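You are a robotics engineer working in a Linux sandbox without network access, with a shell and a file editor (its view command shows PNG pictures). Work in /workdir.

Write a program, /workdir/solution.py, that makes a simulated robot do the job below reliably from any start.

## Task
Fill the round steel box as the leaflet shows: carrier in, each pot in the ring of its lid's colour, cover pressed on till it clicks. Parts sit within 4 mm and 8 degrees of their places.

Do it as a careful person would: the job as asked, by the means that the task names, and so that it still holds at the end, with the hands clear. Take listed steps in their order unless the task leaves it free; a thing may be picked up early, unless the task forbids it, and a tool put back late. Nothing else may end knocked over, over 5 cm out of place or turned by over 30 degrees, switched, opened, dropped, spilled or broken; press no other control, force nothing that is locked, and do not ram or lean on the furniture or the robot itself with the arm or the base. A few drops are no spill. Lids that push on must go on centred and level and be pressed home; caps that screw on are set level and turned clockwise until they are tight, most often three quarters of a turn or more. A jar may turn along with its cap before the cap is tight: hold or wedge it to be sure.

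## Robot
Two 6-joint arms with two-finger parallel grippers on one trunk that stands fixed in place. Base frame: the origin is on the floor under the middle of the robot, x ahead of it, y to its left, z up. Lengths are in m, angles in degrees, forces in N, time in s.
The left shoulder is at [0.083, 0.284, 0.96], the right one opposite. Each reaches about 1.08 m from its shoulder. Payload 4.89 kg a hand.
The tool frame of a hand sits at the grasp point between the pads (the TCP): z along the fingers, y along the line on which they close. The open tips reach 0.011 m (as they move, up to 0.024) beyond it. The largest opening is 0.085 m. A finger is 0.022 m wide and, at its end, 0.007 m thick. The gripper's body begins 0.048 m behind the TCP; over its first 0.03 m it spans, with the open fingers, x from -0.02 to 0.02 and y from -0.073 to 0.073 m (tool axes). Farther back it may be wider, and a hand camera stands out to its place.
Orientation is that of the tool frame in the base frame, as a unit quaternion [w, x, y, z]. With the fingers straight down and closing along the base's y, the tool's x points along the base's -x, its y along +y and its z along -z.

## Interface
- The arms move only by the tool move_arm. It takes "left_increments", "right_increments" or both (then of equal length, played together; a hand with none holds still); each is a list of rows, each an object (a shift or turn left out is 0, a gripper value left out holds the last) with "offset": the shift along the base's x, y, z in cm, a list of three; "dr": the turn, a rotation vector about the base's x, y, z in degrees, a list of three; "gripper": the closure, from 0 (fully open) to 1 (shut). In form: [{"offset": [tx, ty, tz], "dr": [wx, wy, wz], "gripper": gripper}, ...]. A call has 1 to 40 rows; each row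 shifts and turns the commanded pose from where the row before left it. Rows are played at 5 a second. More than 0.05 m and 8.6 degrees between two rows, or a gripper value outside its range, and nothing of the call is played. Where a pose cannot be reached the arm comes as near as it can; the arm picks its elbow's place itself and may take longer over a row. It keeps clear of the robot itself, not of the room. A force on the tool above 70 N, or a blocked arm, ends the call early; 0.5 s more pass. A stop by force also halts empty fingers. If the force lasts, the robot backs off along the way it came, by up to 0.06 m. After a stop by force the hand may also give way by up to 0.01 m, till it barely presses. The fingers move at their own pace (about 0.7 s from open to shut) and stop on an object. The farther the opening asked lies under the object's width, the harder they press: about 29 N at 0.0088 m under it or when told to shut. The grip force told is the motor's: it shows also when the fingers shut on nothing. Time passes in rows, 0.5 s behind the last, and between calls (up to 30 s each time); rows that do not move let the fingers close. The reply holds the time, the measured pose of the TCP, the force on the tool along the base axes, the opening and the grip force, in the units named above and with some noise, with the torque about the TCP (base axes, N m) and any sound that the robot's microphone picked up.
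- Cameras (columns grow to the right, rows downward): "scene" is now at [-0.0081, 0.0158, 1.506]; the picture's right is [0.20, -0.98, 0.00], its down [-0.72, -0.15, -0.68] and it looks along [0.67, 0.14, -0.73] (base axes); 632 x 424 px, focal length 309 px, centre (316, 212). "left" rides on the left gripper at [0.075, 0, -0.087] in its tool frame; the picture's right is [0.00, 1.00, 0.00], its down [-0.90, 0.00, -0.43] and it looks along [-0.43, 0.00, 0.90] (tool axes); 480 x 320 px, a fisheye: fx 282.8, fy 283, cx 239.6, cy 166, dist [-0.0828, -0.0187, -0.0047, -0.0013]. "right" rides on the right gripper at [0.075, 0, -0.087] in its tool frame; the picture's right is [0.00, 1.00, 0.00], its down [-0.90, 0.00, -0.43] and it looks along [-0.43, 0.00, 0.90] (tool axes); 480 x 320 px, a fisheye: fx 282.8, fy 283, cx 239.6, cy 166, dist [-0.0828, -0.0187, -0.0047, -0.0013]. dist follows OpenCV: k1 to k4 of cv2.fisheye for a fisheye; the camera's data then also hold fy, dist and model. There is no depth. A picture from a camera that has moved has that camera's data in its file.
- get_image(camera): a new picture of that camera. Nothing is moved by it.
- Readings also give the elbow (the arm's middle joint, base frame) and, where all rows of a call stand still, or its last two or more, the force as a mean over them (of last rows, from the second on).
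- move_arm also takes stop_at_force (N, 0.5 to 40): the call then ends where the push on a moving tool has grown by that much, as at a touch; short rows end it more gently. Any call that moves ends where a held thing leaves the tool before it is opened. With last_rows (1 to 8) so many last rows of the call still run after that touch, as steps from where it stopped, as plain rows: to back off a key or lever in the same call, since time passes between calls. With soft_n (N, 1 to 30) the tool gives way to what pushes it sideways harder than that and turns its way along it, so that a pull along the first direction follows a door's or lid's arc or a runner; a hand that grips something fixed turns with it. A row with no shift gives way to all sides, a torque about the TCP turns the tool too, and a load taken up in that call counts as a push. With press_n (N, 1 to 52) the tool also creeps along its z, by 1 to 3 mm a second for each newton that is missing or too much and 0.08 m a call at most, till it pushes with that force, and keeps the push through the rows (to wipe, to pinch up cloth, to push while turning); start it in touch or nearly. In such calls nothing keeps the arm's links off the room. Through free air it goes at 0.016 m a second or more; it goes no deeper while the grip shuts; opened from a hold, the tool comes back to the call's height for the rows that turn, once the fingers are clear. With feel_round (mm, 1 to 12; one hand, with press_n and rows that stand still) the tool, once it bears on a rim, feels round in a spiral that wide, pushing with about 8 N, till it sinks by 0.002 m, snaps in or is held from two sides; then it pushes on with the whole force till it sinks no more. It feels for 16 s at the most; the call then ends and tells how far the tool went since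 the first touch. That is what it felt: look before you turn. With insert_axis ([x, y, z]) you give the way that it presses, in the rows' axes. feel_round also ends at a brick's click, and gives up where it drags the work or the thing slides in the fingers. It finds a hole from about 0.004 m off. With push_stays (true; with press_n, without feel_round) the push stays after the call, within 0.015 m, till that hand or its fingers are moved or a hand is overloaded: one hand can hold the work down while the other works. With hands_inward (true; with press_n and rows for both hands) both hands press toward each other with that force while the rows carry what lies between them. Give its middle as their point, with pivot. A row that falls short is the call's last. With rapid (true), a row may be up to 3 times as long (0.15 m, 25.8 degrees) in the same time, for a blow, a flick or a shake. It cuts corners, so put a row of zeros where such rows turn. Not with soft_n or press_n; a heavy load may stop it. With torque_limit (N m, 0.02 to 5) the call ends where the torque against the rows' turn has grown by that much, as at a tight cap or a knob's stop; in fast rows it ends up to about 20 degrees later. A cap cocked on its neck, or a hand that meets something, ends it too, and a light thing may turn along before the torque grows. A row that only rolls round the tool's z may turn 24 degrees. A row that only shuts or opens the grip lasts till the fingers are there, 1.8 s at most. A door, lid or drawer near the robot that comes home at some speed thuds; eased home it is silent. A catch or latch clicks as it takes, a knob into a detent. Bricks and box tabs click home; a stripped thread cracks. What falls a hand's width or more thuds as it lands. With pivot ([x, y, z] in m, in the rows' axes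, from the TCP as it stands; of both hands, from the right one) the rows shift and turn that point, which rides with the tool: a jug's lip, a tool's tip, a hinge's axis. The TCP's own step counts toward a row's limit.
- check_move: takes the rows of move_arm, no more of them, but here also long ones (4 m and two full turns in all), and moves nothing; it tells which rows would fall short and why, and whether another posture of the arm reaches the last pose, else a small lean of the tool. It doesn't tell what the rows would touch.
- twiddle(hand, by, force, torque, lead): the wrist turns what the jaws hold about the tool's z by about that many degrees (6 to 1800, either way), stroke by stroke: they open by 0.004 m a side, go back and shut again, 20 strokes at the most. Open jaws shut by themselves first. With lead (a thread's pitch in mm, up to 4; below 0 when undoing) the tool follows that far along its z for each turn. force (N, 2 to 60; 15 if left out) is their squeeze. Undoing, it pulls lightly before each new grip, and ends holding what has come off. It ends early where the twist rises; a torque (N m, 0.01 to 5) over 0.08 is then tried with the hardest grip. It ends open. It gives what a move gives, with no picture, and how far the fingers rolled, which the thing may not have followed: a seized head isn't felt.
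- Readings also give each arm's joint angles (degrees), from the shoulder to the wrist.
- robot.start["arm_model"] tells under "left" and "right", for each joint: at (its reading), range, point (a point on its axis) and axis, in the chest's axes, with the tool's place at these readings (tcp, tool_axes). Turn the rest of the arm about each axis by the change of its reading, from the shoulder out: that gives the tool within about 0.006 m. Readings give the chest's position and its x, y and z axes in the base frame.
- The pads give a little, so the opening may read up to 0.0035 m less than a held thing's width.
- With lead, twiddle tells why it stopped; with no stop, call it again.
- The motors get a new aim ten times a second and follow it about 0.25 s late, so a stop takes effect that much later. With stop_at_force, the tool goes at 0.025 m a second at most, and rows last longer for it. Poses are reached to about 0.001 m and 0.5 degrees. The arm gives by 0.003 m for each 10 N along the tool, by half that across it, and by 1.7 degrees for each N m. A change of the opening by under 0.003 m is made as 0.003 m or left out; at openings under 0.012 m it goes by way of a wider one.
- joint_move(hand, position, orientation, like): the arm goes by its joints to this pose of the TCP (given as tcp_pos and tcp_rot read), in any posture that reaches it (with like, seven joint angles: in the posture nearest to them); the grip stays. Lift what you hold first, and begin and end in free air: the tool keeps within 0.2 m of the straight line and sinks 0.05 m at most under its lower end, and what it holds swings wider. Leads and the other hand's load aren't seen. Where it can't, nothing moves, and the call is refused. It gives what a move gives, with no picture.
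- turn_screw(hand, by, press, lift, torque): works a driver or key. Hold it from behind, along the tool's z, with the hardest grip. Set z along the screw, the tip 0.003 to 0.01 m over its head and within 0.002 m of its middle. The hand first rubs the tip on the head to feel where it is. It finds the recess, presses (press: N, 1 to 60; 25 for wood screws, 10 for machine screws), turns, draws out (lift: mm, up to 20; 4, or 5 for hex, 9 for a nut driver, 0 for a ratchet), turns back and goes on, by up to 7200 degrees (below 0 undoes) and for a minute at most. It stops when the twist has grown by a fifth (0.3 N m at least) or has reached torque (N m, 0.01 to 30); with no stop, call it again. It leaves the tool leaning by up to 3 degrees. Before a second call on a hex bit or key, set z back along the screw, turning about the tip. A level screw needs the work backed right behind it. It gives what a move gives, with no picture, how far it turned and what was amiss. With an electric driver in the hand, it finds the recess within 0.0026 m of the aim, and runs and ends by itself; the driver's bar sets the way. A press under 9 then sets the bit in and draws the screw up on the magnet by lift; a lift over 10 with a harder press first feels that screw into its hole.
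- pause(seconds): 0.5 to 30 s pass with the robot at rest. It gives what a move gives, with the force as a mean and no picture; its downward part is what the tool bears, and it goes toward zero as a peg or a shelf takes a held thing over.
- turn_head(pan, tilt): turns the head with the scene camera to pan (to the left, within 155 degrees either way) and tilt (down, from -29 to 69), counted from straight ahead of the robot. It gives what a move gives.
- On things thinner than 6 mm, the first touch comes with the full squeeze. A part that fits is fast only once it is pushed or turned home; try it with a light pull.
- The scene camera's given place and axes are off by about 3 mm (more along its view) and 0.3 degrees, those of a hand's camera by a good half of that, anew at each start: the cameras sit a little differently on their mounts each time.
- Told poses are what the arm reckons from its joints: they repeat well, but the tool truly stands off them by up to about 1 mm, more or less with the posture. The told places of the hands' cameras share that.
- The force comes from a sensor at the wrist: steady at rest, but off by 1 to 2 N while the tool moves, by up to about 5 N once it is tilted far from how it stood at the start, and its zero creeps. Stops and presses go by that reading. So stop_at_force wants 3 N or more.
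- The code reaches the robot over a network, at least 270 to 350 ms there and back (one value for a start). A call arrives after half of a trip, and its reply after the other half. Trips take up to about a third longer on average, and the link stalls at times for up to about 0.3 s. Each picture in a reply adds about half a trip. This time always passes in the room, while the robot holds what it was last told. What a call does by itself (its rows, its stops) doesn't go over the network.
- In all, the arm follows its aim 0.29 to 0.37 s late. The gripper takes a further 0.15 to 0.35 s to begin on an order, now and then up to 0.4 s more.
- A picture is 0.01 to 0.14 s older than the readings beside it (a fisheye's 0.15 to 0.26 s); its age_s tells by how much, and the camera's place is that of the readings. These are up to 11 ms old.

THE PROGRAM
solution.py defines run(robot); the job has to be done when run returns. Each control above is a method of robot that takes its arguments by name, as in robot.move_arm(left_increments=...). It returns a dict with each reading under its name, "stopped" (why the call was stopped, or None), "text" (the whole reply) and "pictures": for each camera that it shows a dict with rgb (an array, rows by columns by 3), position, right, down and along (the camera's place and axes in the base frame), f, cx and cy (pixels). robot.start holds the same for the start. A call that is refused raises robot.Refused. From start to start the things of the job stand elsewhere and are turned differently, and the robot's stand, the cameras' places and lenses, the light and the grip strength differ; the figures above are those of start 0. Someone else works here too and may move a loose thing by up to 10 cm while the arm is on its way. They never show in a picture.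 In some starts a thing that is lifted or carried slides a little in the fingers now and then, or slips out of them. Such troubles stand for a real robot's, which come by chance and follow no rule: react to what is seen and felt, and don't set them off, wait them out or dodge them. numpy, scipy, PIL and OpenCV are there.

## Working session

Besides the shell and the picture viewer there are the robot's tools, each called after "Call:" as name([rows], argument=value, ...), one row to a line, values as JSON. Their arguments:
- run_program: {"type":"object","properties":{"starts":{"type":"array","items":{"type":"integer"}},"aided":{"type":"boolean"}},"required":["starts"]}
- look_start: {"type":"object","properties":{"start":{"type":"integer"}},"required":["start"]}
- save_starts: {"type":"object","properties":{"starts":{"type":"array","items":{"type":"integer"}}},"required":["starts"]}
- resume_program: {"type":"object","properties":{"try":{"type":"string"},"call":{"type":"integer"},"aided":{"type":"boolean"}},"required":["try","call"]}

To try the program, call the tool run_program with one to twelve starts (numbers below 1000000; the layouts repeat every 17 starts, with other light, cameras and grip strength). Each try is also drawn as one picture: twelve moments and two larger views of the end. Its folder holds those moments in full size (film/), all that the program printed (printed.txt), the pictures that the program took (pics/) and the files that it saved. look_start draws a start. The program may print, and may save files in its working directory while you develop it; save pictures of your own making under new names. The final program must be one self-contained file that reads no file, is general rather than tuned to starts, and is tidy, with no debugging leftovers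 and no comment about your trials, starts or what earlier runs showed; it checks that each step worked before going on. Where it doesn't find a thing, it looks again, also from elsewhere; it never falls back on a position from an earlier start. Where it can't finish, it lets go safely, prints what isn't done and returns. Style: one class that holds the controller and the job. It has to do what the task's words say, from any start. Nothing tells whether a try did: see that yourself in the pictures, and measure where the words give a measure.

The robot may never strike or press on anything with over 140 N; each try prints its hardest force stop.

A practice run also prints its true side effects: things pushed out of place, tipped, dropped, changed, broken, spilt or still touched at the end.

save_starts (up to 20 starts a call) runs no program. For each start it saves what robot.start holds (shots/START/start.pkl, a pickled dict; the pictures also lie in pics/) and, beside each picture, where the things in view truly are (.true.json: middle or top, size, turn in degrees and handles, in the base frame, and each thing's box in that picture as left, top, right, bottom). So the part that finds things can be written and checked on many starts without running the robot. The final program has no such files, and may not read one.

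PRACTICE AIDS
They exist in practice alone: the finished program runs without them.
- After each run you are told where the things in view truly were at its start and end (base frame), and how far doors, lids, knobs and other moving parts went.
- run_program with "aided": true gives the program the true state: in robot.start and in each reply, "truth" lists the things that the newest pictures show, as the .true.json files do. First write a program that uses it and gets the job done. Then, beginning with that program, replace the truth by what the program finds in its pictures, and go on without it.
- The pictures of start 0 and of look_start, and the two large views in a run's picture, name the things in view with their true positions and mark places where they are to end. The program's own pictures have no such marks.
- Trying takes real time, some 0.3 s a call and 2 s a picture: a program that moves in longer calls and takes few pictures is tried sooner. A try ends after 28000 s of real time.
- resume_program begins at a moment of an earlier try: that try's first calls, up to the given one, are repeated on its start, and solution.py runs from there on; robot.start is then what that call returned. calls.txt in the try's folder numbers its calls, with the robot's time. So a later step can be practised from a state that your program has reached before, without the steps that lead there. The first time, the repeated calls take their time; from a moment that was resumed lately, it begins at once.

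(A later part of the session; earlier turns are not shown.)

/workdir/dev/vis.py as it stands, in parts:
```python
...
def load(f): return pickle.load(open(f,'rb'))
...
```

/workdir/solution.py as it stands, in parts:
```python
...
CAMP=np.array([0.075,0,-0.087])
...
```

View /workdir/m0.png

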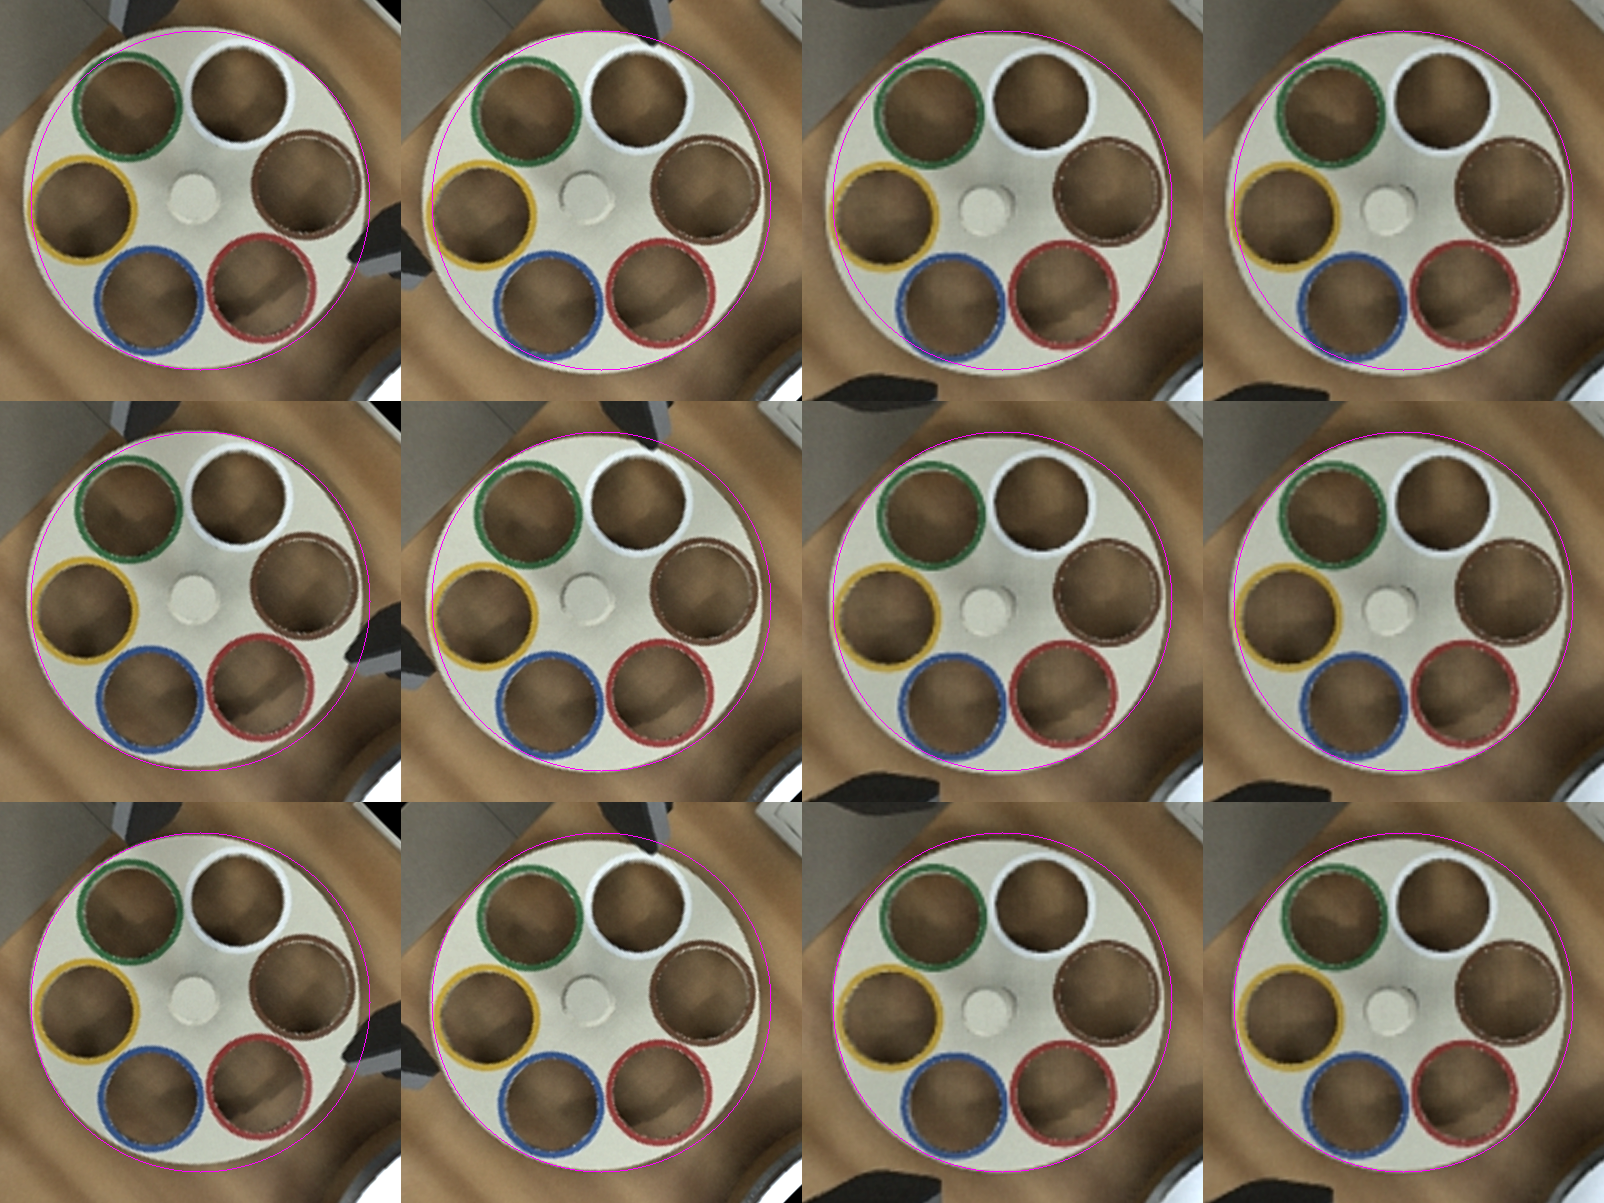

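```bash
cd /workdir; cat > dev/a1.py <<'EOF'
import numpy as np, cv2, pickle, time
from scipy.spatial.transform import Rotation as Rot
def quatR(q): return Rot.from_quat([q[1],q[2],q[3],q[0]]).as_matrix()
def unit(a): return np.array([np.cos(np.radians(a)),np.sin(np.radians(a)),0.])
def wrap(a): return (a+180)%360-180
def toolR(yaw,tilt): return Rot.from_euler('ZY',[yaw,-tilt],degrees=True).as_matrix()@np.diag([-1.,1,-1])
UP=np.array([0,0,1.]); CAMP=np.array([0.075,0,-0.087])
TZ=0.74
RING={'white':90,'brown':30,'red':-30,'blue':-90,'yellow':-150,'green':150}
NAME={'white':'cashew pot','brown':'almond pot','red':'saffron pot','blue':'cardamom pot','yellow':'turmeric pot','green':'pistachio pot'}
class Job:
    def __init__(s,robot):
        s.r=robot; s.last=robot.start; s.truth={}; s.n=0
        s.upd(robot.start); s.cmd={}
        for h in ('left','right'): s.sync(h,0)
    def upd(s,rep):
        if 'left_tcp_pos' in rep: s.last=rep
        for x in rep.get('truth') or []: s.truth[x['name']]=x
        return rep
    def sync(s,h,near):
        R=quatR(s.last[h+'_tcp_rot']); yaw=np.degrees(np.arctan2(-R[0,1],R[1,1]))
        yaw=near+wrap(yaw-near); tilt=np.degrees(np.arcsin(R[:,2]@unit(yaw)))
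        s.cmd[h]=[np.array(s.last[h+'_tcp_pos']),yaw,tilt,R]
    def strain(s,h,p,yaw,tilt):
        R=toolR(yaw,tilt); z=R[:,2]; B=np.array([0.06,0.42 if h=='left' else -0.42,0.96])
        W=p-0.242*z-B; d=-0.134 if h=='left' else 0.134
        psi=np.degrees(np.arctan2(W[1],W[0])-np.arcsin(d/np.hypot(W[0],W[1])))
        n=unit(psi+90); a=np.cross(z,n); a/=np.linalg.norm(a)
        V=W-0.1*a
        j7=np.degrees(np.arctan2(np.cross(a,-R[:,0])@-z,a@-R[:,0]))
        j7=(yaw-psi)+wrap(j7-(yaw-psi))
        return np.hypot(V@unit(psi),V[2]),j7
    def ok(s,h,p,yaw,tilt):
        st,j7=s.strain(h,p,yaw,tilt); return st<0.803 and abs(j7)<168
    def go(s,h,p,yaw=None,tilt=None,width=None,step=0.035,settle=1,tag='',**kw):
        p0,y0,t0,R0=s.cmd[h]; p=np.array(p,float)
        yaw=y0 if yaw is None else yaw; tilt=t0 if tilt is None else tilt
        n=int(max(1,np.ceil(np.linalg.norm(p-p0)/step-1e-6),np.ceil(np.hypot(yaw-y0,tilt-t0)/8)))
        rows=[]
        for i in range(1,n+1):
            R=toolR(y0+(yaw-y0)*i/n,t0+(tilt-t0)*i/n)
            rows.append({'offset':((p-p0)*100/n).tolist(),'dr':Rot.from_matrix(R@R0.T).as_rotvec(degrees=True).tolist()}); R0=R
        if width is not None: rows[0]['gripper']=float(np.clip(1-width/0.085,0,1))
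        rows+=[{} for i in range(settle)]
        for i in range(0,len(rows),40):
            rep=s.upd(s.r.move_arm(**{h+'_increments':rows[i:i+40]},**kw))
            if rep['stopped']: break
        e=np.array(rep[h+'_tcp_pos'])-p
        s.cmd[h]=[p,yaw,tilt,R0]
        if rep['stopped'] or np.linalg.norm(e)>0.003: s.sync(h,yaw)
        extra=[l for l in rep['text'].split('\n') if not l.startswith(('left_','right_','chest','head','time','left joints','right joints'))]
        print(f"{rep['time']:6.1f} {tag:10s}",h,np.round(p,4),round(yaw),round(tilt),'err',np.round(e*1000,1),'F',rep[h+'_force'],'T',rep[h+'_ft_torque'],'w',rep[h+'_grip_width'],rep[h+'_grip_force'],rep['stopped'] or '',extra or '')
        return rep
    def grip(s,h,width):
        rep=s.upd(s.r.move_arm(**{h+'_increments':[{'gripper':float(np.clip(1-width/0.085,0,1))}]}))
        print(f"{rep['time']:6.1f} grip",width,rep[h+'_grip_width'],rep[h+'_grip_force'],'F',rep[h+'_force'],rep['stopped'])
        return rep
    def snap(s,cam,name):
        old=dict(s.truth)
        rep=s.r.get_image(camera=cam); s.upd(rep)
        for k,v in s.truth.items():
            if k in old and 'gift' not in k and (v['centre']!=old[k]['centre'] or v['tilt']!=old[k]['tilt']): print('      truth',k,old[k]['centre'],'->',v['centre'],v['yaw'],v['tilt'])
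        s.n+=1
        pickle.dump({'pic':rep['pictures'][cam],'cam':cam,'last':{k:v for k,v in s.last.items() if k not in('pictures','truth')},'truth':dict(s.truth),'seen':[x['name'] for x in rep['truth']]},open(f'{s.n:03d}_{name}.pkl','wb'))
    def at(s,name,z):
        p=np.array(s.truth[name]['centre']); p[2]=z; return p
    def park(s,h):
        p=s.cmd[h][0].copy()
        if p[2]<0.92: p[2]=0.92; s.go(h,p,tag='up')
        s.go(h,[0.38,0.42 if h=='left' else -0.42,1.05],0,0,tag='park')
    def plan(s,src,dst,axes,hov=0.07,turn=None,tilts=(0,-10,10,-20,-25,-30,-35,-40)):
        best=None
        for h in ('left','right'):
            for tilt in tilts:
                for y2 in range(-220,221,5):
                    if axes is not None and not axes(y2+90): continue
                    if not(s.ok(h,dst,y2,tilt) and s.ok(h,dst+hov*UP,y2,tilt)): continue
                    for y1 in ([y2-turn] if turn is not None else range(-220,221,10)):
                        cost=abs(tilt)*2+(15 if h=='right' else 0)+abs(y1-y2)*0.05+abs(wrap(y2-45))*0.1+abs(wrap(y1-45))*0.05
                        if best and cost>=best[0]: continue
                        if s.ok(h,src,y1,tilt) and s.ok(h,src+hov*UP,y1,tilt) and s.clear(src,y1): best=(cost,h,y1,y2,tilt)
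        print('plan',best); return best and best[1:]
    def clear(s,src,yaw):
        for k,v in s.truth.items():
            if not k.endswith(' pot'): continue
            d=np.array(v['centre'])-src; d[2]=0
            if np.linalg.norm(d)<0.01: continue
            a=max(abs(d@unit(yaw+90))-0.05,0); b=max(abs(d@unit(yaw))-0.011,0)
            if np.hypot(a,b)<0.0235+0.006: return False
        return True
    def carry(s,name,zg,dstf,axes,w_open,w_rel,lift,turn=None,tag=''):
        for attempt in range(3):
            src=s.at(name,zg); pl=s.plan(src,dstf(),axes,turn=turn() if turn else None)
            if not pl: return None
            h,y1,y2,tilt=pl
            o='left' if h=='right' else 'right'
            if abs(s.cmd[o][0][0]-0.38)>0.01: s.park(o)
            fw=unit(y1)*np.sin(np.radians(tilt))
            s.go(h,src+0.07*UP,y1,tilt,width=w_open,tag='hover'); s.snap(h,tag+'_hover')
            if np.linalg.norm(s.at(name,zg)-src)>0.003: print('MOVED'); continue
            g=src-0.012*fw+UP*0.0
            s.go(h,g+0.03*UP,tag='near'); s.snap(h,tag+'_near')
            if np.linalg.norm(s.at(name,zg)-src)>0.003: print('MOVED2'); s.go(h,src+0.07*UP); continue
            s.go(h,g,step=0.005,stop_at_force=6,tag='down'); s.snap(h,tag+'_at')
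            s.grip(h,0); s.snap(h,tag+'_held')
            off=g-s.at(name,zg)
            s.go(h,g+lift*UP,step=0.02,tag='lift'); s.snap(h,tag+'_lifted')
            d=dstf()+off
            s.go(h,[d[0],d[1],g[2]+lift],y2,tilt,step=0.025,tag='carry'); s.snap(h,tag+'_over')
            d=dstf()+np.array(s.last[h+'_tcp_pos'])-np.array(s.truth[name]['centre']); d[2]=dstf()[2]
            return h,d
    def run(s):
        s.park('right'); s.park('left'); s.snap('scene','scene0')
        c=np.mean([v['centre'] for k,v in s.truth.items() if k.endswith(' pot') or k in('pot carrier','clear cover')],0)
        for i,(dx,dy,z,yaw,tilt) in enumerate([(-0.16,0.0,1.1,45,-10),(-0.05,-0.18,1.05,20,0)]):
            p=np.array([c[0]+dx,c[1]+dy,z])
            while not s.ok('left',p,yaw,tilt): p[:2]+=[-0.01,0.007]
            s.go('left',p,yaw,tilt,tag='survey'); s.snap('left',f'survey{i}')
        s.go('left',s.at('round steel box',0.87),45,0,tag='boxview'); s.snap('left','box_view')
        h,d=s.carry('pot carrier',TZ+0.064+0.003,lambda:s.at('round steel box',TZ+0.068),None,0.06,0.05,0.05,turn=lambda:wrap(-45-s.truth['pot carrier']['yaw']),tag='carrier')
        s.go(h,d+0.004*UP,step=0.005,stop_at_force=5,tag='lower')
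        s.go(h,d-0.004*UP,step=0.001,stop_at_force=4,tag='touch'); s.snap(h,'carrier_set')
        s.grip(h,0.05); s.go(h,d+0.07*UP,tag='leave',width=None); s.snap(h,'carrier_left')
        done=[]
        for col in ('green','white','brown','red','blue','yellow'):
            ring=lambda col=col:s.at('pot carrier',TZ+0.001+0.058+0.003)+0.0555*unit(s.truth['pot carrier']['yaw']+RING[col])
            def axes(phi):
                for o in done:
                    v=ring(o)-ring()
                    if np.linalg.norm(v)<0.07 and abs(v@unit(phi))/np.linalg.norm(v)>np.cos(np.radians(50)): return False
                return True
            r=s.carry(NAME[col],TZ+0.058+0.003,ring,axes,0.075,0.055,0.072,tag=col)
            if r is None: print('NO PLAN',col); continue
            h,d=r
            s.go(h,d+0.028*UP,step=0.005,stop_at_force=5,tag='lower0'); s.snap(h,col+'_low')
            rep=s.go(h,d+0.004*UP,step=0.003,stop_at_force=5,tag='lower')
            if not rep['stopped']: s.go(h,d-0.004*UP,step=0.001,stop_at_force=4,tag='touch')
            s.snap(h,col+'_set')
            s.grip(h,0.055); s.go(h,d+0.07*UP,step=0.02,tag='leave'); s.snap(h,col+'_left'); done.append(col)
        r=s.carry('clear cover',TZ+0.069+0.006,lambda:s.at('round steel box',TZ+0.075+0.028),None,0.06,0.05,0.075,tag='cover')
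        if r:
            h,d=r
            s.go(h,d+0.015*UP,step=0.005,stop_at_force=5,tag='lower0'); s.snap(h,'cover_low')
            s.go(h,d-0.01*UP,step=0.001,stop_at_force=4,tag='touch'); s.snap(h,'cover_touch')
            for i in range(8):
                rep=s.go(h,s.cmd[h][0]-0.0015*UP,step=0.001,settle=3,tag='press')
                if abs(rep[h+'_force'][2])>35: break
            s.snap(h,'cover_pressed')
            s.grip(h,0.05); s.go(h,d+0.06*UP,step=0.02,tag='leave'); s.snap(h,'cover_left')
            s.park(h)
        s.snap('scene','scene1')
def run(robot): Job(robot).run()
EOF
cp dev/a1.py solution.py
```

```text
(no output)
```

Call:
run_program(starts=[0], aided=true)

```text
start 0: the program ran to its end; ended at 314 s after 185 calls; force stops 0; side effects: none; picture: runs/005_start0/film.png
truly, at the start (base frame, m): round steel box middle [0.787, 0.2, 0.757], turned -45.0 degrees; pot carrier middle [0.602, 0.333, 0.772], turned -30.0 degrees; almond pot middle [0.625, 0.072, 0.769], turned 166.0 degrees; cashew pot middle [0.67, -0.006, 0.769], turned -170.0 degrees; pistachio pot middle [0.828, -0.081, 0.769], turned 144.0 degrees; turmeric pot middle [0.489, 0.199, 0.769], turned -80.0 degrees; cardamom pot middle [0.881, -0.146, 0.769], turned 161.0 degrees; saffron pot middle [0.733, 0.032, 0.769], turned -135.0 degrees; clear cover middle [0.933, 0.047, 0.774], turned -49.0 degrees; leaflet middle [0.951, 0.364, 0.873], turned -46.0 degrees
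truly, at the end (base frame, m): round steel box middle [0.787, 0.2, 0.757], turned -45.0 degrees; pot carrier middle [0.787, 0.201, 0.776], turned -45.0 degrees; almond pot middle [0.841, 0.188, 0.773], turned -179.0 degrees; cashew pot middle [0.826, 0.239, 0.773], turned -175.0 degrees; pistachio pot middle [0.772, 0.255, 0.773], turned 161.0 degrees; turmeric pot middle [0.441, 0.228, 0.763], turned -122.0 degrees; cardamom pot middle [0.747, 0.162, 0.773], turned 157.0 degrees; saffron pot middle [0.802, 0.148, 0.773], turned -130.0 degrees; clear cover middle [0.933, 0.047, 0.774], turned -49.0 degrees
truly, parts that move: red gift box left inner wall turns from 90 (shut) to 0 (open) degrees: 0 at the start, 0 to 0 on the way, 0 at the end; red gift box left wall top turns from 90 (shut) to 0 (open) degrees: 0 at the start, 0 to 0 on the way, 0 at the end; red gift box left outer wall turns from 90 (shut) to 0 (open) degrees: -0 at the start, -0 to -0 on the way, -0 at the end; red gift box left front ear turns from 90 (shut) to 0 (open) degrees: -0 at the start, -0 to -0 on the way, -0 at the end; red gift box left back ear turns from 90 (shut) to 0 (open) degrees: 0 at the start, 0 to 0 on the way, 0 at the end; red gift box left lid wing turns from 90 (shut) to 0 (open) degrees: 0 at the start, 0 to 0 on the way, 0 at the end; red gift box front wall turns from 90 (shut) to 0 (open) degrees: 0 at the start, 0 to 0 on the way, 0 at the end
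ulder); short by 0.021 m and 1.0 degrees)']
 261.0 down       left [0.9316 0.0509 0.815 ] 66 0 err [ 22.7 141.8  16.7] F [-0.1, -0.2, 0.3] T [0.04, 0.02, 0.01] w 0.0599 0.0  ['left hand out of reach, approached as far as the arm can: row 1 (row 1: joint 3 at its end (1 is at the shoulder); short by 0.003 m and 1.0 degrees)']
 263.6 grip 0 0.0 21.1 F [0.3, -0.2, 0.2] None
 265.4 lift       left [0.9316 0.0509 0.89  ] 66 0 err [ 19.6 133.9 -55.3] F [0.3, -0.3, 0.2] T [0.02, 0.08, 0.0] w 0.0 20.4  ['left hand out of reach, approached as far as the arm can: row 1 (row 1: joint 3 at its end (1 is at the shoulder); short by 0.01 m and 1.0 degrees)']
 268.8 carry      left [0.7856 0.2039 0.89  ] 45 -20 err [0.4 0.2 0.4] F [-1.2, 2.0, 0.2] T [-0.26, -0.15, 0.12] w 0.0 20.8  
 280.1 lower0     left [0.64   0.3571 0.858 ] 45 -20 err [-0.5  1.4  2.1] F [-1.2, 1.6, 0.1] T [-0.21, -0.15, 0.12] w 0.0 20.5  
 286.9 touch      left [0.64   0.3571 0.833 ] 45 -20 err [-0.8  2.1  2. ] F [-1.4, 2.2, 0.3] T [-0.28, -0.18, 0.16] w 0.0 20.9  
 289.4 press      left [0.6392 0.3592 0.8335] 45 -20 err [ 0.1 -0.1  0.5] F [-1.2, 1.7, 0.2] T [-0.22, -0.15, 0.14] w 0.0 20.8  
 291.4 press      left [0.6392 0.3592 0.832 ] 45 -20 err [-0.1  0.   0.3] F [-1.5, 1.9, 0.2] T [-0.25, -0.18, 0.14] w 0.0 21.1  
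 293.3 press      left [0.6392 0.3592 0.8305] 45 -20 err [ 0.1 -0.1  0.6] F [-1.3, 1.7, 0.7] T [-0.22, -0.18, 0.13] w 0.0 20.7  
 295.4 press      left [0.6392 0.3592 0.829 ] 45 -20 err [ 0.1 -0.2  0.3] F [-1.3, 1.7, 0.4] T [-0.23, -0.16, 0.13] w 0.0 20.9  
 297.4 press      left [0.6392 0.3592 0.8275] 45 -20 err [ 0.2 -0.2  0.8] F [-1.5, 1.6, 0.6] T [-0.2, -0.2, 0.15] w 0.0 21.1  
 299.4 press      left [0.6392 0.3592 0.826 ] 45 -20 err [ 0.  -0.2  0.4] F [-1.3, 2.0, 0.5] T [-0.26, -0.17, 0.16] w 0.0 21.0  
 301.4 press      left [0.6392 0.3592 0.8245] 45 -20 err [-0.1 -0.1  0.9] F [-1.3, 2.1, 0.5] T [-0.27, -0.17, 0.15] w 0.0 21.0  
 303.6 press      left [0.6392 0.3592 0.823 ] 45 -20 err [-0.2 -0.3  0.6] F [-1.0, 1.8, 0.6] T [-0.22, -0.14, 0.14] w 0.0 21.1  
 305.9 grip 0.05 0.0504 0.2 F [-1.3, 1.6, 0.8] None
 308.1 leave      left [0.64   0.3571 0.903 ] 45 -20 err [ 0.1 -0.2  1.2] F [-1.6, 1.5, 0.3] T [-0.17, -0.21, 0.11] w 0.0504 0.0  
 310.1 up         left [0.64   0.3571 0.92  ] 45 -20 err [0.2 0.1 1. ] F [-2.0, 2.3, -0.3] T [-0.31, -0.25, 0.17] w 0.0504 0.1  
 313.0 park       left [0.38 0.42 1.05] 0 0 err [ 0.1 -0.2  0.3] F [-0.2, 0.0, -0.2] T [0.01, -0.02, 0.02] w 0.0504 0.1
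```

```bash
cd /workdir; cut -c1-260 runs/005_start0/printed.txt
```

```text
   3.0 park       right [ 0.38 -0.42  1.05] 0 0 err [ 0.6  0.4 -0.3] F [0.4, 1.0, -0.2] T [-0.15, 0.08, 0.01] w 0.0851 0.0  
   6.1 park       left [0.38 0.42 1.05] 0 0 err [ 0.1  0.3 -0.2] F [0.5, -0.2, 0.2] T [0.05, 0.07, 0.01] w 0.0851 0.1  
  10.2 survey     left [0.5601 0.0562 1.1   ] 45 -10 err [-0.2  0.8 -0.2] F [-0.7, 1.3, -0.1] T [-0.18, -0.09, 0.04] w 0.0851 0.0  
  13.5 survey     left [ 0.6701 -0.1238  1.05  ] 20 0 err [-0.8  1.   0.8] F [-0.2, -0.2, 0.3] T [0.04, -0.01, 0.01] w 0.0851 0.1  
  17.7 boxview    left [0.787 0.2   0.87 ] 45 0 err [-0.5  1.5 -0.1] F [0.1, -0.2, 0.0] T [0.04, 0.02, 0.0] w 0.0851 0.1  
plan (1.5, 'left', 60.0, 45, 0)
  21.0 hover      left [0.602 0.333 0.877] 60 0 err [-0.4  0.8  0.9] F [0.6, -0.4, 0.1] T [0.08, 0.08, 0.01] w 0.0605 0.0  
  23.1 near       left [0.602 0.333 0.837] 60 0 err [-0.4  0.9  0.3] F [-0.3, 0.0, 0.9] T [-0.01, -0.03, 0.02] w 0.0605 0.1  
  26.0 down       left [0.602 0.333 0.807] 60 0 err [-0.2  0.5  0.5] F [0.2, 0.1, 0.5] T [0.01, 0.02, 0.03] w 0.0605 0.1  
  28.4 grip 0 0.0221 28.7 F [0.5, -0.1, 0.7] None
  30.8 lift       left [0.602 0.333 0.857] 60 0 err [-0.8  0.6  0.8] F [-0.1, -0.1, -0.4] T [0.01, 0.0, 0.0] w 0.0221 28.7  
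  34.5 carry      left [0.787 0.199 0.857] 45 0 err [-1.1  0.6  0.1] F [-0.2, 0.0, 0.1] T [0.01, -0.02, 0.0] w 0.0221 29.0  
      truth pot carrier [0.786, 0.199, 0.821] -> [0.786, 0.2, 0.821] -45.0 0
  38.2 lower      left [0.7869 0.1996 0.812 ] 45 0 err [-0.1  1.1  0.8] F [0.0, -0.2, 0.0] T [0.04, 0.01, 0.02] w 0.0221 29.2  
  40.0 touch      left [0.7869 0.1996 0.804 ] 45 0 err [-0.2  1.   8. ] F [0.0, -0.2, 1.2] T [0.04, 0.07, 0.03] w 0.0221 29.0 stopped in row 4 (left hand): the force on the tool changed by as much as was asked; the commanded pose now lies on the row's line, as
  42.2 grip 0.05 0.0504 0.0 F [0.0, -0.1, 0.8] None
  43.8 leave      left [0.7869 0.1996 0.878 ] 45 0 err [0.1 0.1 0.2] F [-0.2, 0.0, 0.0] T [0.0, -0.03, -0.01] w 0.0504 0.0  
plan (21.5, 'left', 30, 45, 10)
  47.8 hover      left [ 0.828 -0.081  0.871] 30 10 err [-0.3  0.  -0.8] F [0.1, -0.9, -0.2] T [0.15, 0.04, 0.02] w 0.0756 0.1  
  49.8 near       left [ 0.8262 -0.082   0.831 ] 30 10 err [ 0.2  0.  -0.5] F [0.5, -1.7, 0.3] T [0.23, 0.07, 0.05] w 0.0756 0.1  
  52.8 down       left [ 0.8262 -0.082   0.801 ] 30 10 err [ 0.4  0.1 -0.4] F [0.2, -1.1, 0.8] T [0.15, 0.05, 0.05] w 0.0756 0.0  
  55.8 grip 0 0.0468 28.8 F [0.0, -1.3, 0.7] None
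  58.4 lift       left [ 0.8262 -0.082   0.873 ] 30 10 err [ 0.5  0.1 -0.5] F [0.3, -1.3, -0.6] T [0.2, 0.05, 0.04] w 0.0468 28.5  
  63.0 carry      left [0.7708 0.2536 0.873 ] 45 10 err [-0.2  0.6 -0.5] F [0.2, -1.5, -0.3] T [0.22, 0.03, 0.03] w 0.0468 28.5  
  66.5 lower0     left [0.7712 0.2538 0.83  ] 45 10 err [-0.7  0.4 -0.5] F [0.2, -1.4, 0.0] T [0.17, 0.05, 0.04] w 0.0468 29.1  
  69.6 lower      left [0.7712 0.2538 0.806 ] 45 10 err [-0.4  0.3  4.4] F [0.6, -1.2, 1.0] T [0.15, 0.1, 0.04] w 0.0468 28.8 stopped in row 9 (left hand): the force on the tool changed by as much as was asked; the commanded pose now lies on the row's line, as
  71.8 grip 0.055 0.0557 0.0 F [0.5, -0.9, 0.3] None
  73.7 leave      left [0.7712 0.2538 0.872 ] 45 10 err [-0.4 -0.3 -0.1] F [-0.1, -1.4, -0.3] T [0.2, 0.0, 0.04] w 0.0557 0.0  
plan (3.0, 'left', 30, 25, 0)
  77.2 hover      left [ 0.67  -0.006  0.871] 30 0 err [-0.8 -0.5  0.1] F [-0.5, 0.3, 0.2] T [-0.02, -0.06, 0.01] w 0.0756 0.1  
  79.4 near       left [ 0.67  -0.006  0.831] 30 0 err [-0.6 -0.3 -0.3] F [-0.3, -0.5, 0.5] T [0.09, -0.03, 0.02] w 0.0756 0.1  
  82.4 down       left [ 0.67  -0.006  0.801] 30 0 err [-0.6 -0.2  0.4] F [-0.1, 0.1, 0.4] T [-0.01, 0.0, 0.03] w 0.0756 0.0  
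  85.3 grip 0 0.0473 29.4 F [-0.4, -0.2, 0.3] None
  87.9 lift       left [ 0.67  -0.006  0.873] 30 0 err [-0.8 -0.3  0.5] F [-0.2, -0.3, -0.7] T [0.05, -0.03, 0.0] w 0.0473 28.5  
  92.0 carry      left [0.8262 0.2402 0.873 ] 25 0 err [-0.4 -0.3 -0.3] F [-0.9, -0.4, -0.2] T [0.06, -0.12, 0.01] w 0.0473 28.3  
  95.6 lower0     left [0.826  0.2401 0.83  ] 25 0 err [-0.3 -0.6 -0.3] F [-0.6, -0.2, -0.3] T [0.04, -0.09, 0.02] w 0.0473 28.5  
      truth cashew pot [0.826, 0.24, 0.797] -> [0.826, 0.24, 0.798] -175.0 0
  99.2 lower      left [0.826  0.2401 0.806 ] 25 0 err [-0.5 -0.8  0.2] F [-0.2, -0.5, 0.3] T [0.1, -0.01, 0.04] w 0.0473 28.4  
 100.9 touch      left [0.826  0.2401 0.798 ] 25 0 err [-0.4 -0.8  7.4] F [-0.3, -0.6, 1.2] T [0.1, -0.04, 0.02] w 0.0473 28.9 stopped in row 4 (left hand): the force on the tool changed by as much as was asked; the commanded pose now lies on the row's line, a
 103.0 grip 0.055 0.0557 0.0 F [-0.4, -0.4, 0.7] None
 105.0 leave      left [0.826  0.2401 0.872 ] 25 0 err [-0.   0.3  0.3] F [-0.5, -0.2, 0.0] T [0.03, -0.05, 0.0] w 0.0557 0.0  
plan (3.0, 'left', 50, 65, 0)
 108.5 hover      left [0.625 0.072 0.871] 50 0 err [-0.2  0.1  0.2] F [-0.3, -0.3, 0.6] T [0.05, -0.04, 0.01] w 0.0756 0.1  
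 110.7 near       left [0.625 0.072 0.831] 50 0 err [0.2 0.5 0.4] F [-0.4, -0.3, 0.4] T [0.04, -0.05, 0.02] w 0.0756 0.1  
 113.6 down       left [0.625 0.072 0.801] 50 0 err [0.6 0.3 0.6] F [-0.1, -0.2, 0.8] T [0.03, 0.0, 0.03] w 0.0756 0.1  
 116.5 grip 0 0.0465 28.7 F [-0.1, -1.3, 2.8] None
 119.2 lift       left [0.625 0.072 0.873] 50 0 err [0.1 0.4 0.5] F [-0.4, -0.2, -0.9] T [0.05, -0.05, 0.0] w 0.0465 28.5  
      truth almond pot [0.625, 0.072, 0.841] -> [0.625, 0.073, 0.841] 166.0 0
 122.9 carry      left [0.8396 0.1856 0.873 ] 65 0 err [0.2 1.2 0.4] F [-0.9, -0.4, -0.4] T [0.07, -0.12, 0.02] w 0.0465 28.7  
 126.5 lower0     left [0.8404 0.1864 0.83  ] 65 0 err [0.3 1.4 0.1] F [-0.1, -0.4, 0.0] T [0.08, 0.0, 0.03] w 0.0465 28.5  
 129.8 lower      left [0.8404 0.1864 0.806 ] 65 0 err [0.5 1.3 0.2] F [0.0, -0.7, 0.2] T [0.11, 0.0, 0.0] w 0.0465 28.5  
 131.5 touch      left [0.8404 0.1864 0.798 ] 65 0 err [0.6 1.3 8.1] F [-0.1, -0.8, 1.4] T [0.14, 0.0, 0.01] w 0.0465 28.8 stopped in row 4 (left hand): the force on the tool changed by as much as was asked; the commanded pose now lies on the row's line, as fa
 133.7 grip 0.055 0.0557 0.1 F [-0.1, -0.7, 1.2] None
 135.7 leave      left [0.8404 0.1864 0.872 ] 65 0 err [0.5 0.1 0.3] F [-0.1, -0.2, 0.2] T [0.03, -0.01, 0.0] w 0.0557 0.1  
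plan (0.5, 'left', 40, 45, 0)
 138.8 hover      left [0.733 0.032 0.871] 40 0 err [ 0.2 -0.3 -0.5] F [-0.2, -0.2, 0.3] T [0.02, 0.01, 0.01] w 0.0756 0.0  
 140.9 near       left [0.733 0.032 0.831] 40 0 err [ 0.5 -0.2  0.2] F [0.0, -0.2, 0.5] T [0.02, 0.01, 0.03] w 0.0756 0.0  
 143.9 down       left [0.733 0.032 0.801] 40 0 err [ 0.1  0.1 -0.4] F [-0.2, -0.4, 0.4] T [0.07, -0.02, 0.03] w 0.0756 0.0  
 146.8 grip 0 0.0468 27.8 F [0.2, 0.1, 0.4] None
 149.3 lift       left [0.733 0.032 0.873] 40 0 err [-0.1 -0.1 -0.3] F [0.1, -0.6, -0.5] T [0.1, 0.03, 0.01] w 0.0468 28.5  
      truth saffron pot [0.733, 0.032, 0.841] -> [0.733, 0.032, 0.84] -134.0 0
 152.3 carry      left [0.8014 0.1474 0.873 ] 45 0 err [ 0.1  0.1 -0.3] F [-0.6, -0.3, -0.1] T [0.05, -0.08, 0.0] w 0.0468 28.4  
      truth saffron pot [0.801, 0.148, 0.841] -> [0.801, 0.147, 0.841] -130.0 0
 155.8 lower0     left [0.8019 0.1479 0.83  ] 45 0 err [ 0.6  0.1 -0.6] F [-0.3, 0.1, 0.3] T [0.0, -0.02, 0.02] w 0.0468 28.9  
      truth saffron pot [0.802, 0.148, 0.797] -> [0.802, 0.148, 0.798] -130.0 0
 159.1 lower      left [0.8019 0.1479 0.806 ] 45 0 err [ 0.3  0.3 -0.3] F [0.0, -0.4, 0.0] T [0.06, 0.02, 0.02] w 0.0468 28.4  
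 160.8 touch      left [0.8019 0.1479 0.798 ] 45 0 err [0.5 0.3 6.9] F [-0.4, -0.3, 1.1] T [0.03, -0.04, 0.02] w 0.0468 29.1 stopped in row 4 (left hand): the force on the tool changed by as much as was asked; the commanded pose now lies on the row's line, as 
 162.9 grip 0.055 0.0557 0.0 F [-0.2, -0.3, 0.2] None
 165.0 leave      left [0.8019 0.1479 0.872 ] 45 0 err [ 0.4  0.3 -0.1] F [-0.7, -0.3, 0.0] T [0.04, -0.1, 0.0] w 0.0557 0.1  
plan (38.0, 'right', 30, 25, 10)
 167.6 up         left [0.8019 0.1479 0.92  ] 45 0 err [-0.1 -0.3  0.1] F [-0.3, -0.3, 0.1] T [0.05, -0.02, 0.01] w 0.0557 0.0  
 171.8 park       left [0.38 0.42 1.05] 0 0 err [ 0.7 -0.9  0.2] F [0.1, -0.2, 0.1] T [0.04, 0.02, 0.0] w 0.0557 0.0  
 176.7 hover      right [ 0.881 -0.146  0.871] 30 10 err [-0.1  0.   0.3] F [-1.0, 0.1, 0.1] T [-0.04, -0.12, 0.0] w 0.0753 0.1  
 178.8 near       right [ 0.8792 -0.147   0.831 ] 30 10 err [-0.1 -0.4  0.5] F [-0.2, 0.2, 0.3] T [-0.04, 0.01, 0.02] w 0.0753 0.0  
 181.8 down       right [ 0.8792 -0.147   0.801 ] 30 10 err [ 0.4 -0.3  0.3] F [-0.3, 0.7, 0.7] T [-0.11, -0.03, -0.01] w 0.0753 0.1  
 184.8 grip 0 0.0468 28.6 F [-0.3, 0.5, 1.1] None
 187.3 lift       right [ 0.8792 -0.147   0.873 ] 30 10 err [ 0.3 -0.5  0.7] F [0.1, 0.1, -0.2] T [-0.04, 0.03, 0.02] w 0.0468 28.3  
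 191.8 carry      right [0.745  0.1617 0.873 ] 25 10 err [-0.3  0.6  0.7] F [-0.3, -0.1, -0.2] T [0.01, -0.04, 0.01] w 0.0468 28.2  
      truth cardamom pot [0.747, 0.162, 0.841] -> [0.748, 0.162, 0.841] 156.0 0
 195.3 lower0     right [0.7445 0.1621 0.83  ] 25 10 err [-0.4  0.1  0.6] F [-0.1, 0.4, 0.0] T [-0.09, 0.01, 0.03] w 0.0468 28.5  
 198.7 lower      right [0.7445 0.1621 0.806 ] 25 10 err [-0.3 -0.1  0.1] F [-0.2, 0.3, 0.2] T [-0.06, 0.0, 0.01] w 0.0468 28.7  
 200.4 touch      right [0.7445 0.1621 0.798 ] 25 10 err [-0.1  0.   7.5] F [-0.1, 0.4, 1.1] T [-0.06, -0.01, 0.01] w 0.0468 28.4 stopped in row 5 (right hand): the force on the tool changed by as much as was asked; the commanded pose now lies on the row's lin
 202.7 grip 0.055 0.056 0.0 F [-0.3, 0.3, 0.3] None
 204.6 leave      right [0.7445 0.1621 0.872 ] 25 10 err [-0.4  0.2 -0. ] F [-0.5, 0.1, -0.3] T [0.01, -0.06, 0.0] w 0.056 0.0  
plan (3.0, 'left', 50, 65, 0)
 206.8 up         right [0.7445 0.1621 0.92  ] 25 10 err [-0.3  0.3  0. ] F [-0.8, 0.6, -0.2] T [-0.07, -0.09, -0.02] w 0.056 0.0  
 212.0 park       right [ 0.38 -0.42  1.05] 0 0 err [-0.1  1.1 -0.5] F [-0.1, 0.7, 0.0] T [-0.1, 0.02, 0.0] w 0.056 0.1  
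 214.9 hover      left [0.489 0.199 0.871] 50 0 err [-0.1 -1.6 -0.1] F [-0.4, -0.1, 0.5] T [0.01, -0.03, 0.03] w 0.0756 0.0  
 217.1 near       left [0.489 0.199 0.831] 50 0 err [ 0.3 -1.7  0.1] F [-0.5, -0.4, 0.3] T [0.05, -0.07, 0.02] w 0.0756 0.1  
 220.1 down       left [0.489 0.199 0.801] 50 0 err [-0.2 -1.6  0.6] F [-0.5, -0.1, 0.4] T [0.03, -0.05, 0.01] w 0.0756 0.1  
 223.0 grip 0 0.0473 28.5 F [-0.7, 0.1, 3.3] None
 225.2 lift       left [0.489 0.199 0.873] 50 0 err [-0.3 -1.4  0.1] F [-0.4, -0.2, 0.1] T [0.05, -0.04, 0.01] w 0.0269 2.0 stopped in row 5 (left hand): the held thing left the tool; the commanded pose is now the measured one ['stopped in row 5 (left hand): t
      truth turmeric pot [0.439, 0.229, 0.766] -> [0.441, 0.228, 0.763] -122.0 89
 229.0 carry      left [0.7334 0.2164 0.873 ] 65 0 err [ 0.7 -0.1  0.1] F [-0.9, -0.3, -0.1] T [0.03, -0.11, 0.0] w 0.0 23.6  
 240.8 lower0     left [1.0265 0.2037 0.83  ] 65 0 err [-72.6   3.9  10.7] F [-0.6, -0.5, 0.3] T [0.08, -0.08, 0.03] w 0.0 23.5  ['left hand out of reach, approached as far as the arm can: row 6 (row 6: joint 3 at its end (1 is at the shoulder); short by 0.006
 242.7 lower      left [1.0265 0.2037 0.806 ] 65 0 err [-72.    4.5  33.4] F [-0.3, -0.1, 0.1] T [0.03, -0.01, 0.03] w 0.0 23.6  ['left hand out of reach, approached as far as the arm can: row 2 (row 2: joint 3 at its end (1 is at the shoulder); short by 0.005
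 250.2 touch      left [1.0265 0.2037 0.798 ] 65 0 err [-65.4   5.8  32.3] F [-0.7, -0.4, 0.5] T [0.07, -0.09, 0.01] w 0.0 23.4  
 252.7 grip 0.055 0.0549 0.1 F [-0.1, -0.6, 0.2] None
 253.9 leave      left [1.0265 0.2037 0.872 ] 65 1 err [-64.9   4.9 -41.9] F [-0.2, -0.6, 0.2] T [0.08, -0.01, 0.02] w 0.0549 0.0  ['left hand out of reach, approached as far as the arm can: row 1 (row 1: joint 3 at its end (1 is at the shoulder); short by 0.0
plan (46.5, 'left', 110, 45, -20)
 257.4 hover      left [0.933 0.047 0.885] 110 -20 err [ 26.4 157.4 -53.6] F [-0.5, 0.0, -0.4] T [0.02, -0.06, -0.01] w 0.0599 0.1  ['left hand out of reach, approached as far as the arm can: row 1 (row 1: joint 3 at its end (1 is at the shoulder); short by 0.
 259.2 near       left [0.9316 0.0509 0.845 ] 66 0 err [ 24.2 143.6 -13.4] F [-0.2, -0.2, 0.3] T [0.04, -0.02, 0.03] w 0.0599 0.0  ['left hand out of reach, approached as far as the arm can: row 1 (row 1: joint 3 at its end (1 is at the shoulder); short by 0.0
 261.0 down       left [0.9316 0.0509 0.815 ] 66 0 err [ 22.7 141.8  16.7] F [-0.1, -0.2, 0.3] T [0.04, 0.02, 0.01] w 0.0599 0.0  ['left hand out of reach, approached as far as the arm can: row 1 (row 1: joint 3 at its end (1 is at the shoulder); short by 0.00
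 263.6 grip 0 0.0 21.1 F [0.3, -0.2, 0.2] None
 265.4 lift       left [0.9316 0.0509 0.89  ] 66 0 err [ 19.6 133.9 -55.3] F [0.3, -0.3, 0.2] T [0.02, 0.08, 0.0] w 0.0 20.4  ['left hand out of reach, approached as far as the arm can: row 1 (row 1: joint 3 at its end (1 is at the shoulder); short by 0.01 m a
 268.8 carry      left [0.7856 0.2039 0.89  ] 45 -20 err [0.4 0.2 0.4] F [-1.2, 2.0, 0.2] T [-0.26, -0.15, 0.12] w 0.0 20.8  
 280.1 lower0     left [0.64   0.3571 0.858 ] 45 -20 err [-0.5  1.4  2.1] F [-1.2, 1.6, 0.1] T [-0.21, -0.15, 0.12] w 0.0 20.5  
 286.9 touch      left [0.64   0.3571 0.833 ] 45 -20 err [-0.8  2.1  2. ] F [-1.4, 2.2, 0.3] T [-0.28, -0.18, 0.16] w 0.0 20.9  
 289.4 press      left [0.6392 0.3592 0.8335] 45 -20 err [ 0.1 -0.1  0.5] F [-1.2, 1.7, 0.2] T [-0.22, -0.15, 0.14] w 0.0 20.8  
 291.4 press      left [0.6392 0.3592 0.832 ] 45 -20 err [-0.1  0.   0.3] F [-1.5, 1.9, 0.2] T [-0.25, -0.18, 0.14] w 0.0 21.1  
 293.3 press      left [0.6392 0.3592 0.8305] 45 -20 err [ 0.1 -0.1  0.6] F [-1.3, 1.7, 0.7] T [-0.22, -0.18, 0.13] w 0.0 20.7  
 295.4 press      left [0.6392 0.3592 0.829 ] 45 -20 err [ 0.1 -0.2  0.3] F [-1.3, 1.7, 0.4] T [-0.23, -0.16, 0.13] w 0.0 20.9  
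 297.4 press      left [0.6392 0.3592 0.8275] 45 -20 err [ 0.2 -0.2  0.8] F [-1.5, 1.6, 0.6] T [-0.2, -0.2, 0.15] w 0.0 21.1  
 299.4 press      left [0.6392 0.3592 0.826 ] 45 -20 err [ 0.  -0.2  0.4] F [-1.3, 2.0, 0.5] T [-0.26, -0.17, 0.16] w 0.0 21.0  
 301.4 press      left [0.6392 0.3592 0.8245] 45 -20 err [-0.1 -0.1  0.9] F [-1.3, 2.1, 0.5] T [-0.27, -0.17, 0.15] w 0.0 21.0  
 303.6 press      left [0.6392 0.3592 0.823 ] 45 -20 err [-0.2 -0.3  0.6] F [-1.0, 1.8, 0.6] T [-0.22, -0.14, 0.14] w 0.0 21.1  
 305.9 grip 0.05 0.0504 0.2 F [-1.3, 1.6, 0.8] None
 308.1 leave      left [0.64   0.3571 0.903 ] 45 -20 err [ 0.1 -0.2  1.2] F [-1.6, 1.5, 0.3] T [-0.17, -0.21, 0.11] w 0.0504 0.0  
 310.1 up         left [0.64   0.3571 0.92  ] 45 -20 err [0.2 0.1 1. ] F [-2.0, 2.3, -0.3] T [-0.31, -0.25, 0.17] w 0.0504 0.1  
 313.0 park       left [0.38 0.42 1.05] 0 0 err [ 0.1 -0.2  0.3] F [-0.2, 0.0, -0.2] T [0.01, -0.02, 0.02] w 0.0504 0.1  
```

View /workdir/runs/005_start0/film.png

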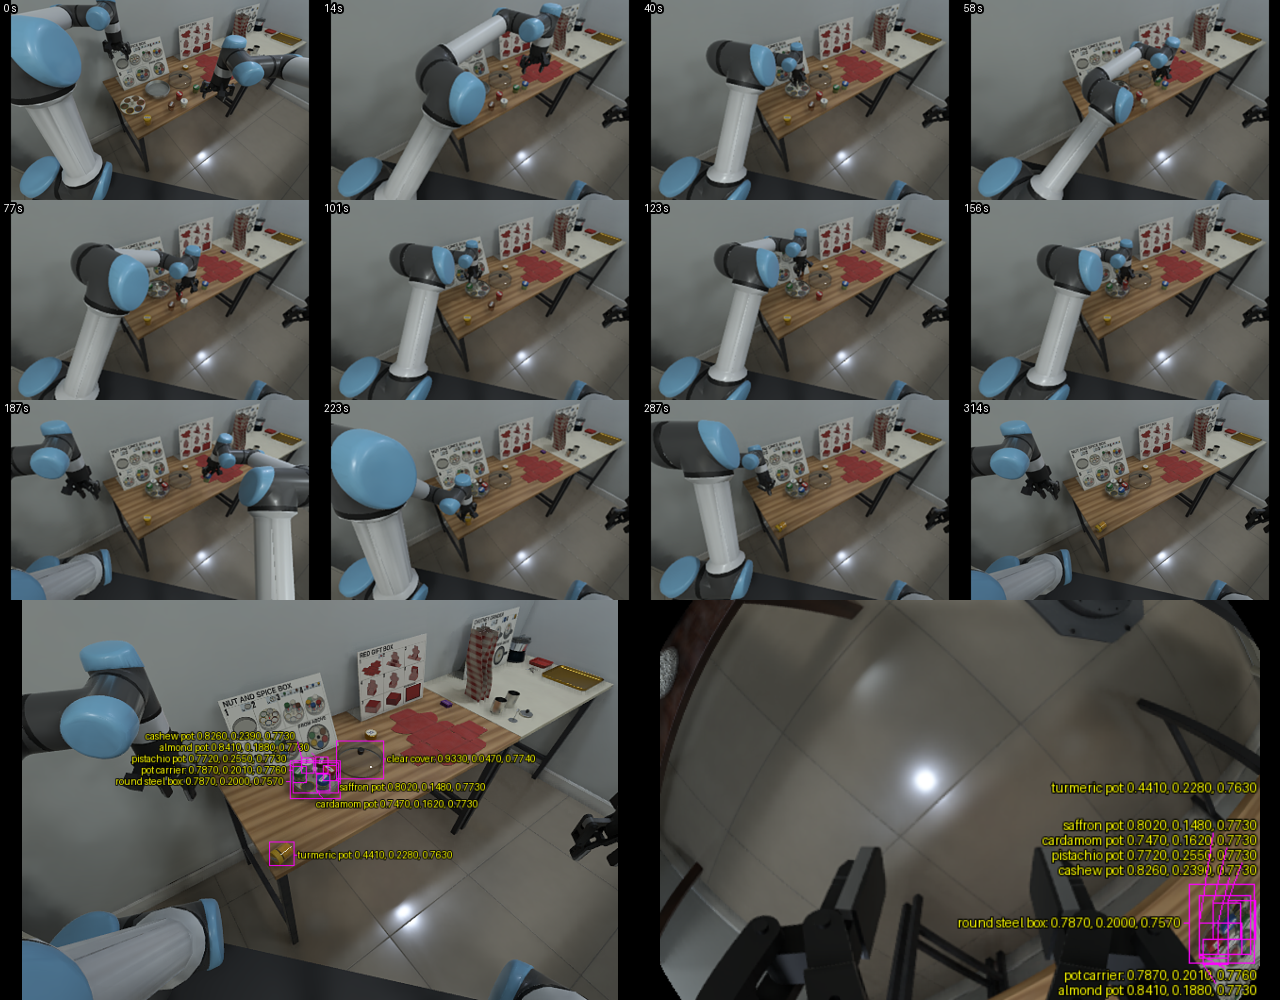

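```bash
cd /workdir/runs/005_start0; ls *.pkl | tr '\n' ' '; grep -n "stopped in row" printed.txt | head -1 | cut -c150-900; grep "held thing" printed.txt | cut -c150-900; cat > /workdir/dev/pm.py <<'EOF'
import sys,cv2,numpy as np,pickle
out=sys.argv[1]; cols=int(sys.argv[2]); sc=float(sys.argv[3]); fs=sys.argv[4:]
ims=[]
for f in fs:
    d=pickle.load(open(f,'rb')); im=d['pic']['rgb'][:,:,::-1]
    if d['pic'].get('model')=='fisheye': im=cv2.rotate(im,cv2.ROTATE_180)
    g=min(2.0,110/im.mean()); im=np.clip(im*max(g,1),0,255).astype(np.uint8)
    im=cv2.resize(im,None,fx=sc,fy=sc,interpolation=cv2.INTER_CUBIC)
    cv2.putText(im,'/'.join(f.split('/')[-2:])[-40:],(3,12),0,0.45,(0,255,255),1)
    ims.append(im)
H=max(i.shape[0] for i in ims); W=max(i.shape[1] for i in ims)
ims=[cv2.copyMakeBorder(i,0,H-i.shape[0],0,W-i.shape[1],0) for i in ims]
while len(ims)%cols: ims.append(ims[0]*0)
cv2.imwrite(out,np.vstack([np.hstack(ims[i:i+cols]) for i in range(0,len(ims),cols)]))
EOF
python3 /workdir/dev/pm.py /workdir/m0.png 4 1 *survey* *box_view* *carrier* *green*;  python3 /workdir/dev/pm.py /workdir/m1.png 4 1 *blue* *yellow_[hna]* *yellow_lifted*
```

```text
001_scene0.pkl 002_survey0.pkl 003_survey1.pkl 004_box_view.pkl 005_carrier_hover.pkl 006_carrier_near.pkl 007_carrier_at.pkl 008_carrier_held.pkl 009_carrier_lifted.pkl 010_carrier_over.pkl 011_carrier_set.pkl 012_carrier_left.pkl 013_green_hover.pkl 014_green_near.pkl 015_green_at.pkl 016_green_held.pkl 017_green_lifted.pkl 018_green_over.pkl 019_green_low.pkl 020_green_set.pkl 021_green_left.pkl 022_white_hover.pkl 023_white_near.pkl 024_white_at.pkl 025_white_held.pkl 026_white_lifted.pkl 027_white_over.pkl 028_white_low.pkl 029_white_set.pkl 030_white_left.pkl 031_brown_hover.pkl 032_brown_near.pkl 033_brown_at.pkl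 034_brown_held.pkl 035_brown_lifted.pkl 036_brown_over.pkl 037_brown_low.pkl 038_brown_set.pkl 039_brown_left.pkl 040_red_hover.pkl 041_red_near.pkl 042_red_at.pkl 043_red_held.pkl 044_red_lifted.pkl 045_red_over.pkl 046_red_low.pkl 047_red_set.pkl 048_red_left.pkl 049_blue_hover.pkl 050_blue_near.pkl 051_blue_at.pkl 052_blue_held.pkl 053_blue_lifted.pkl 054_blue_over.pkl 055_blue_low.pkl 056_blue_set.pkl 057_blue_left.pkl 058_yellow_hover.pkl 059_yellow_near.pkl 060_yellow_at.pkl 061_yellow_held.pkl 062_yellow_lifted.pkl 063_yellow_over.pkl 064_yellow_low.pkl 065_yellow_set.pkl 066_yellow_left.pkl 067_cover_hover.pkl 068_cover_near.pkl 069_cover_at.pkl 070_cover_held.pkl 071_cover_lifted.pkl 072_cover_over.pkl 073_cover_low.pkl 074_cover_touch.pkl 075_cover_pressed.pkl 076_cover_left.pkl 077_scene1.pkl ft hand): the force on the tool changed by as much as was asked; the commanded pose now lies on the row's line, as far along as the tool got ["stopped in row 4 (left hand): the force on the tool changed by as much as was asked; the commanded pose now lies on the row's line, as far along as the tool got"]
nd): the held thing left the tool; the commanded pose is now the measured one ['stopped in row 5 (left hand): the held thing left the tool; the commanded pose is now the measured one']
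```

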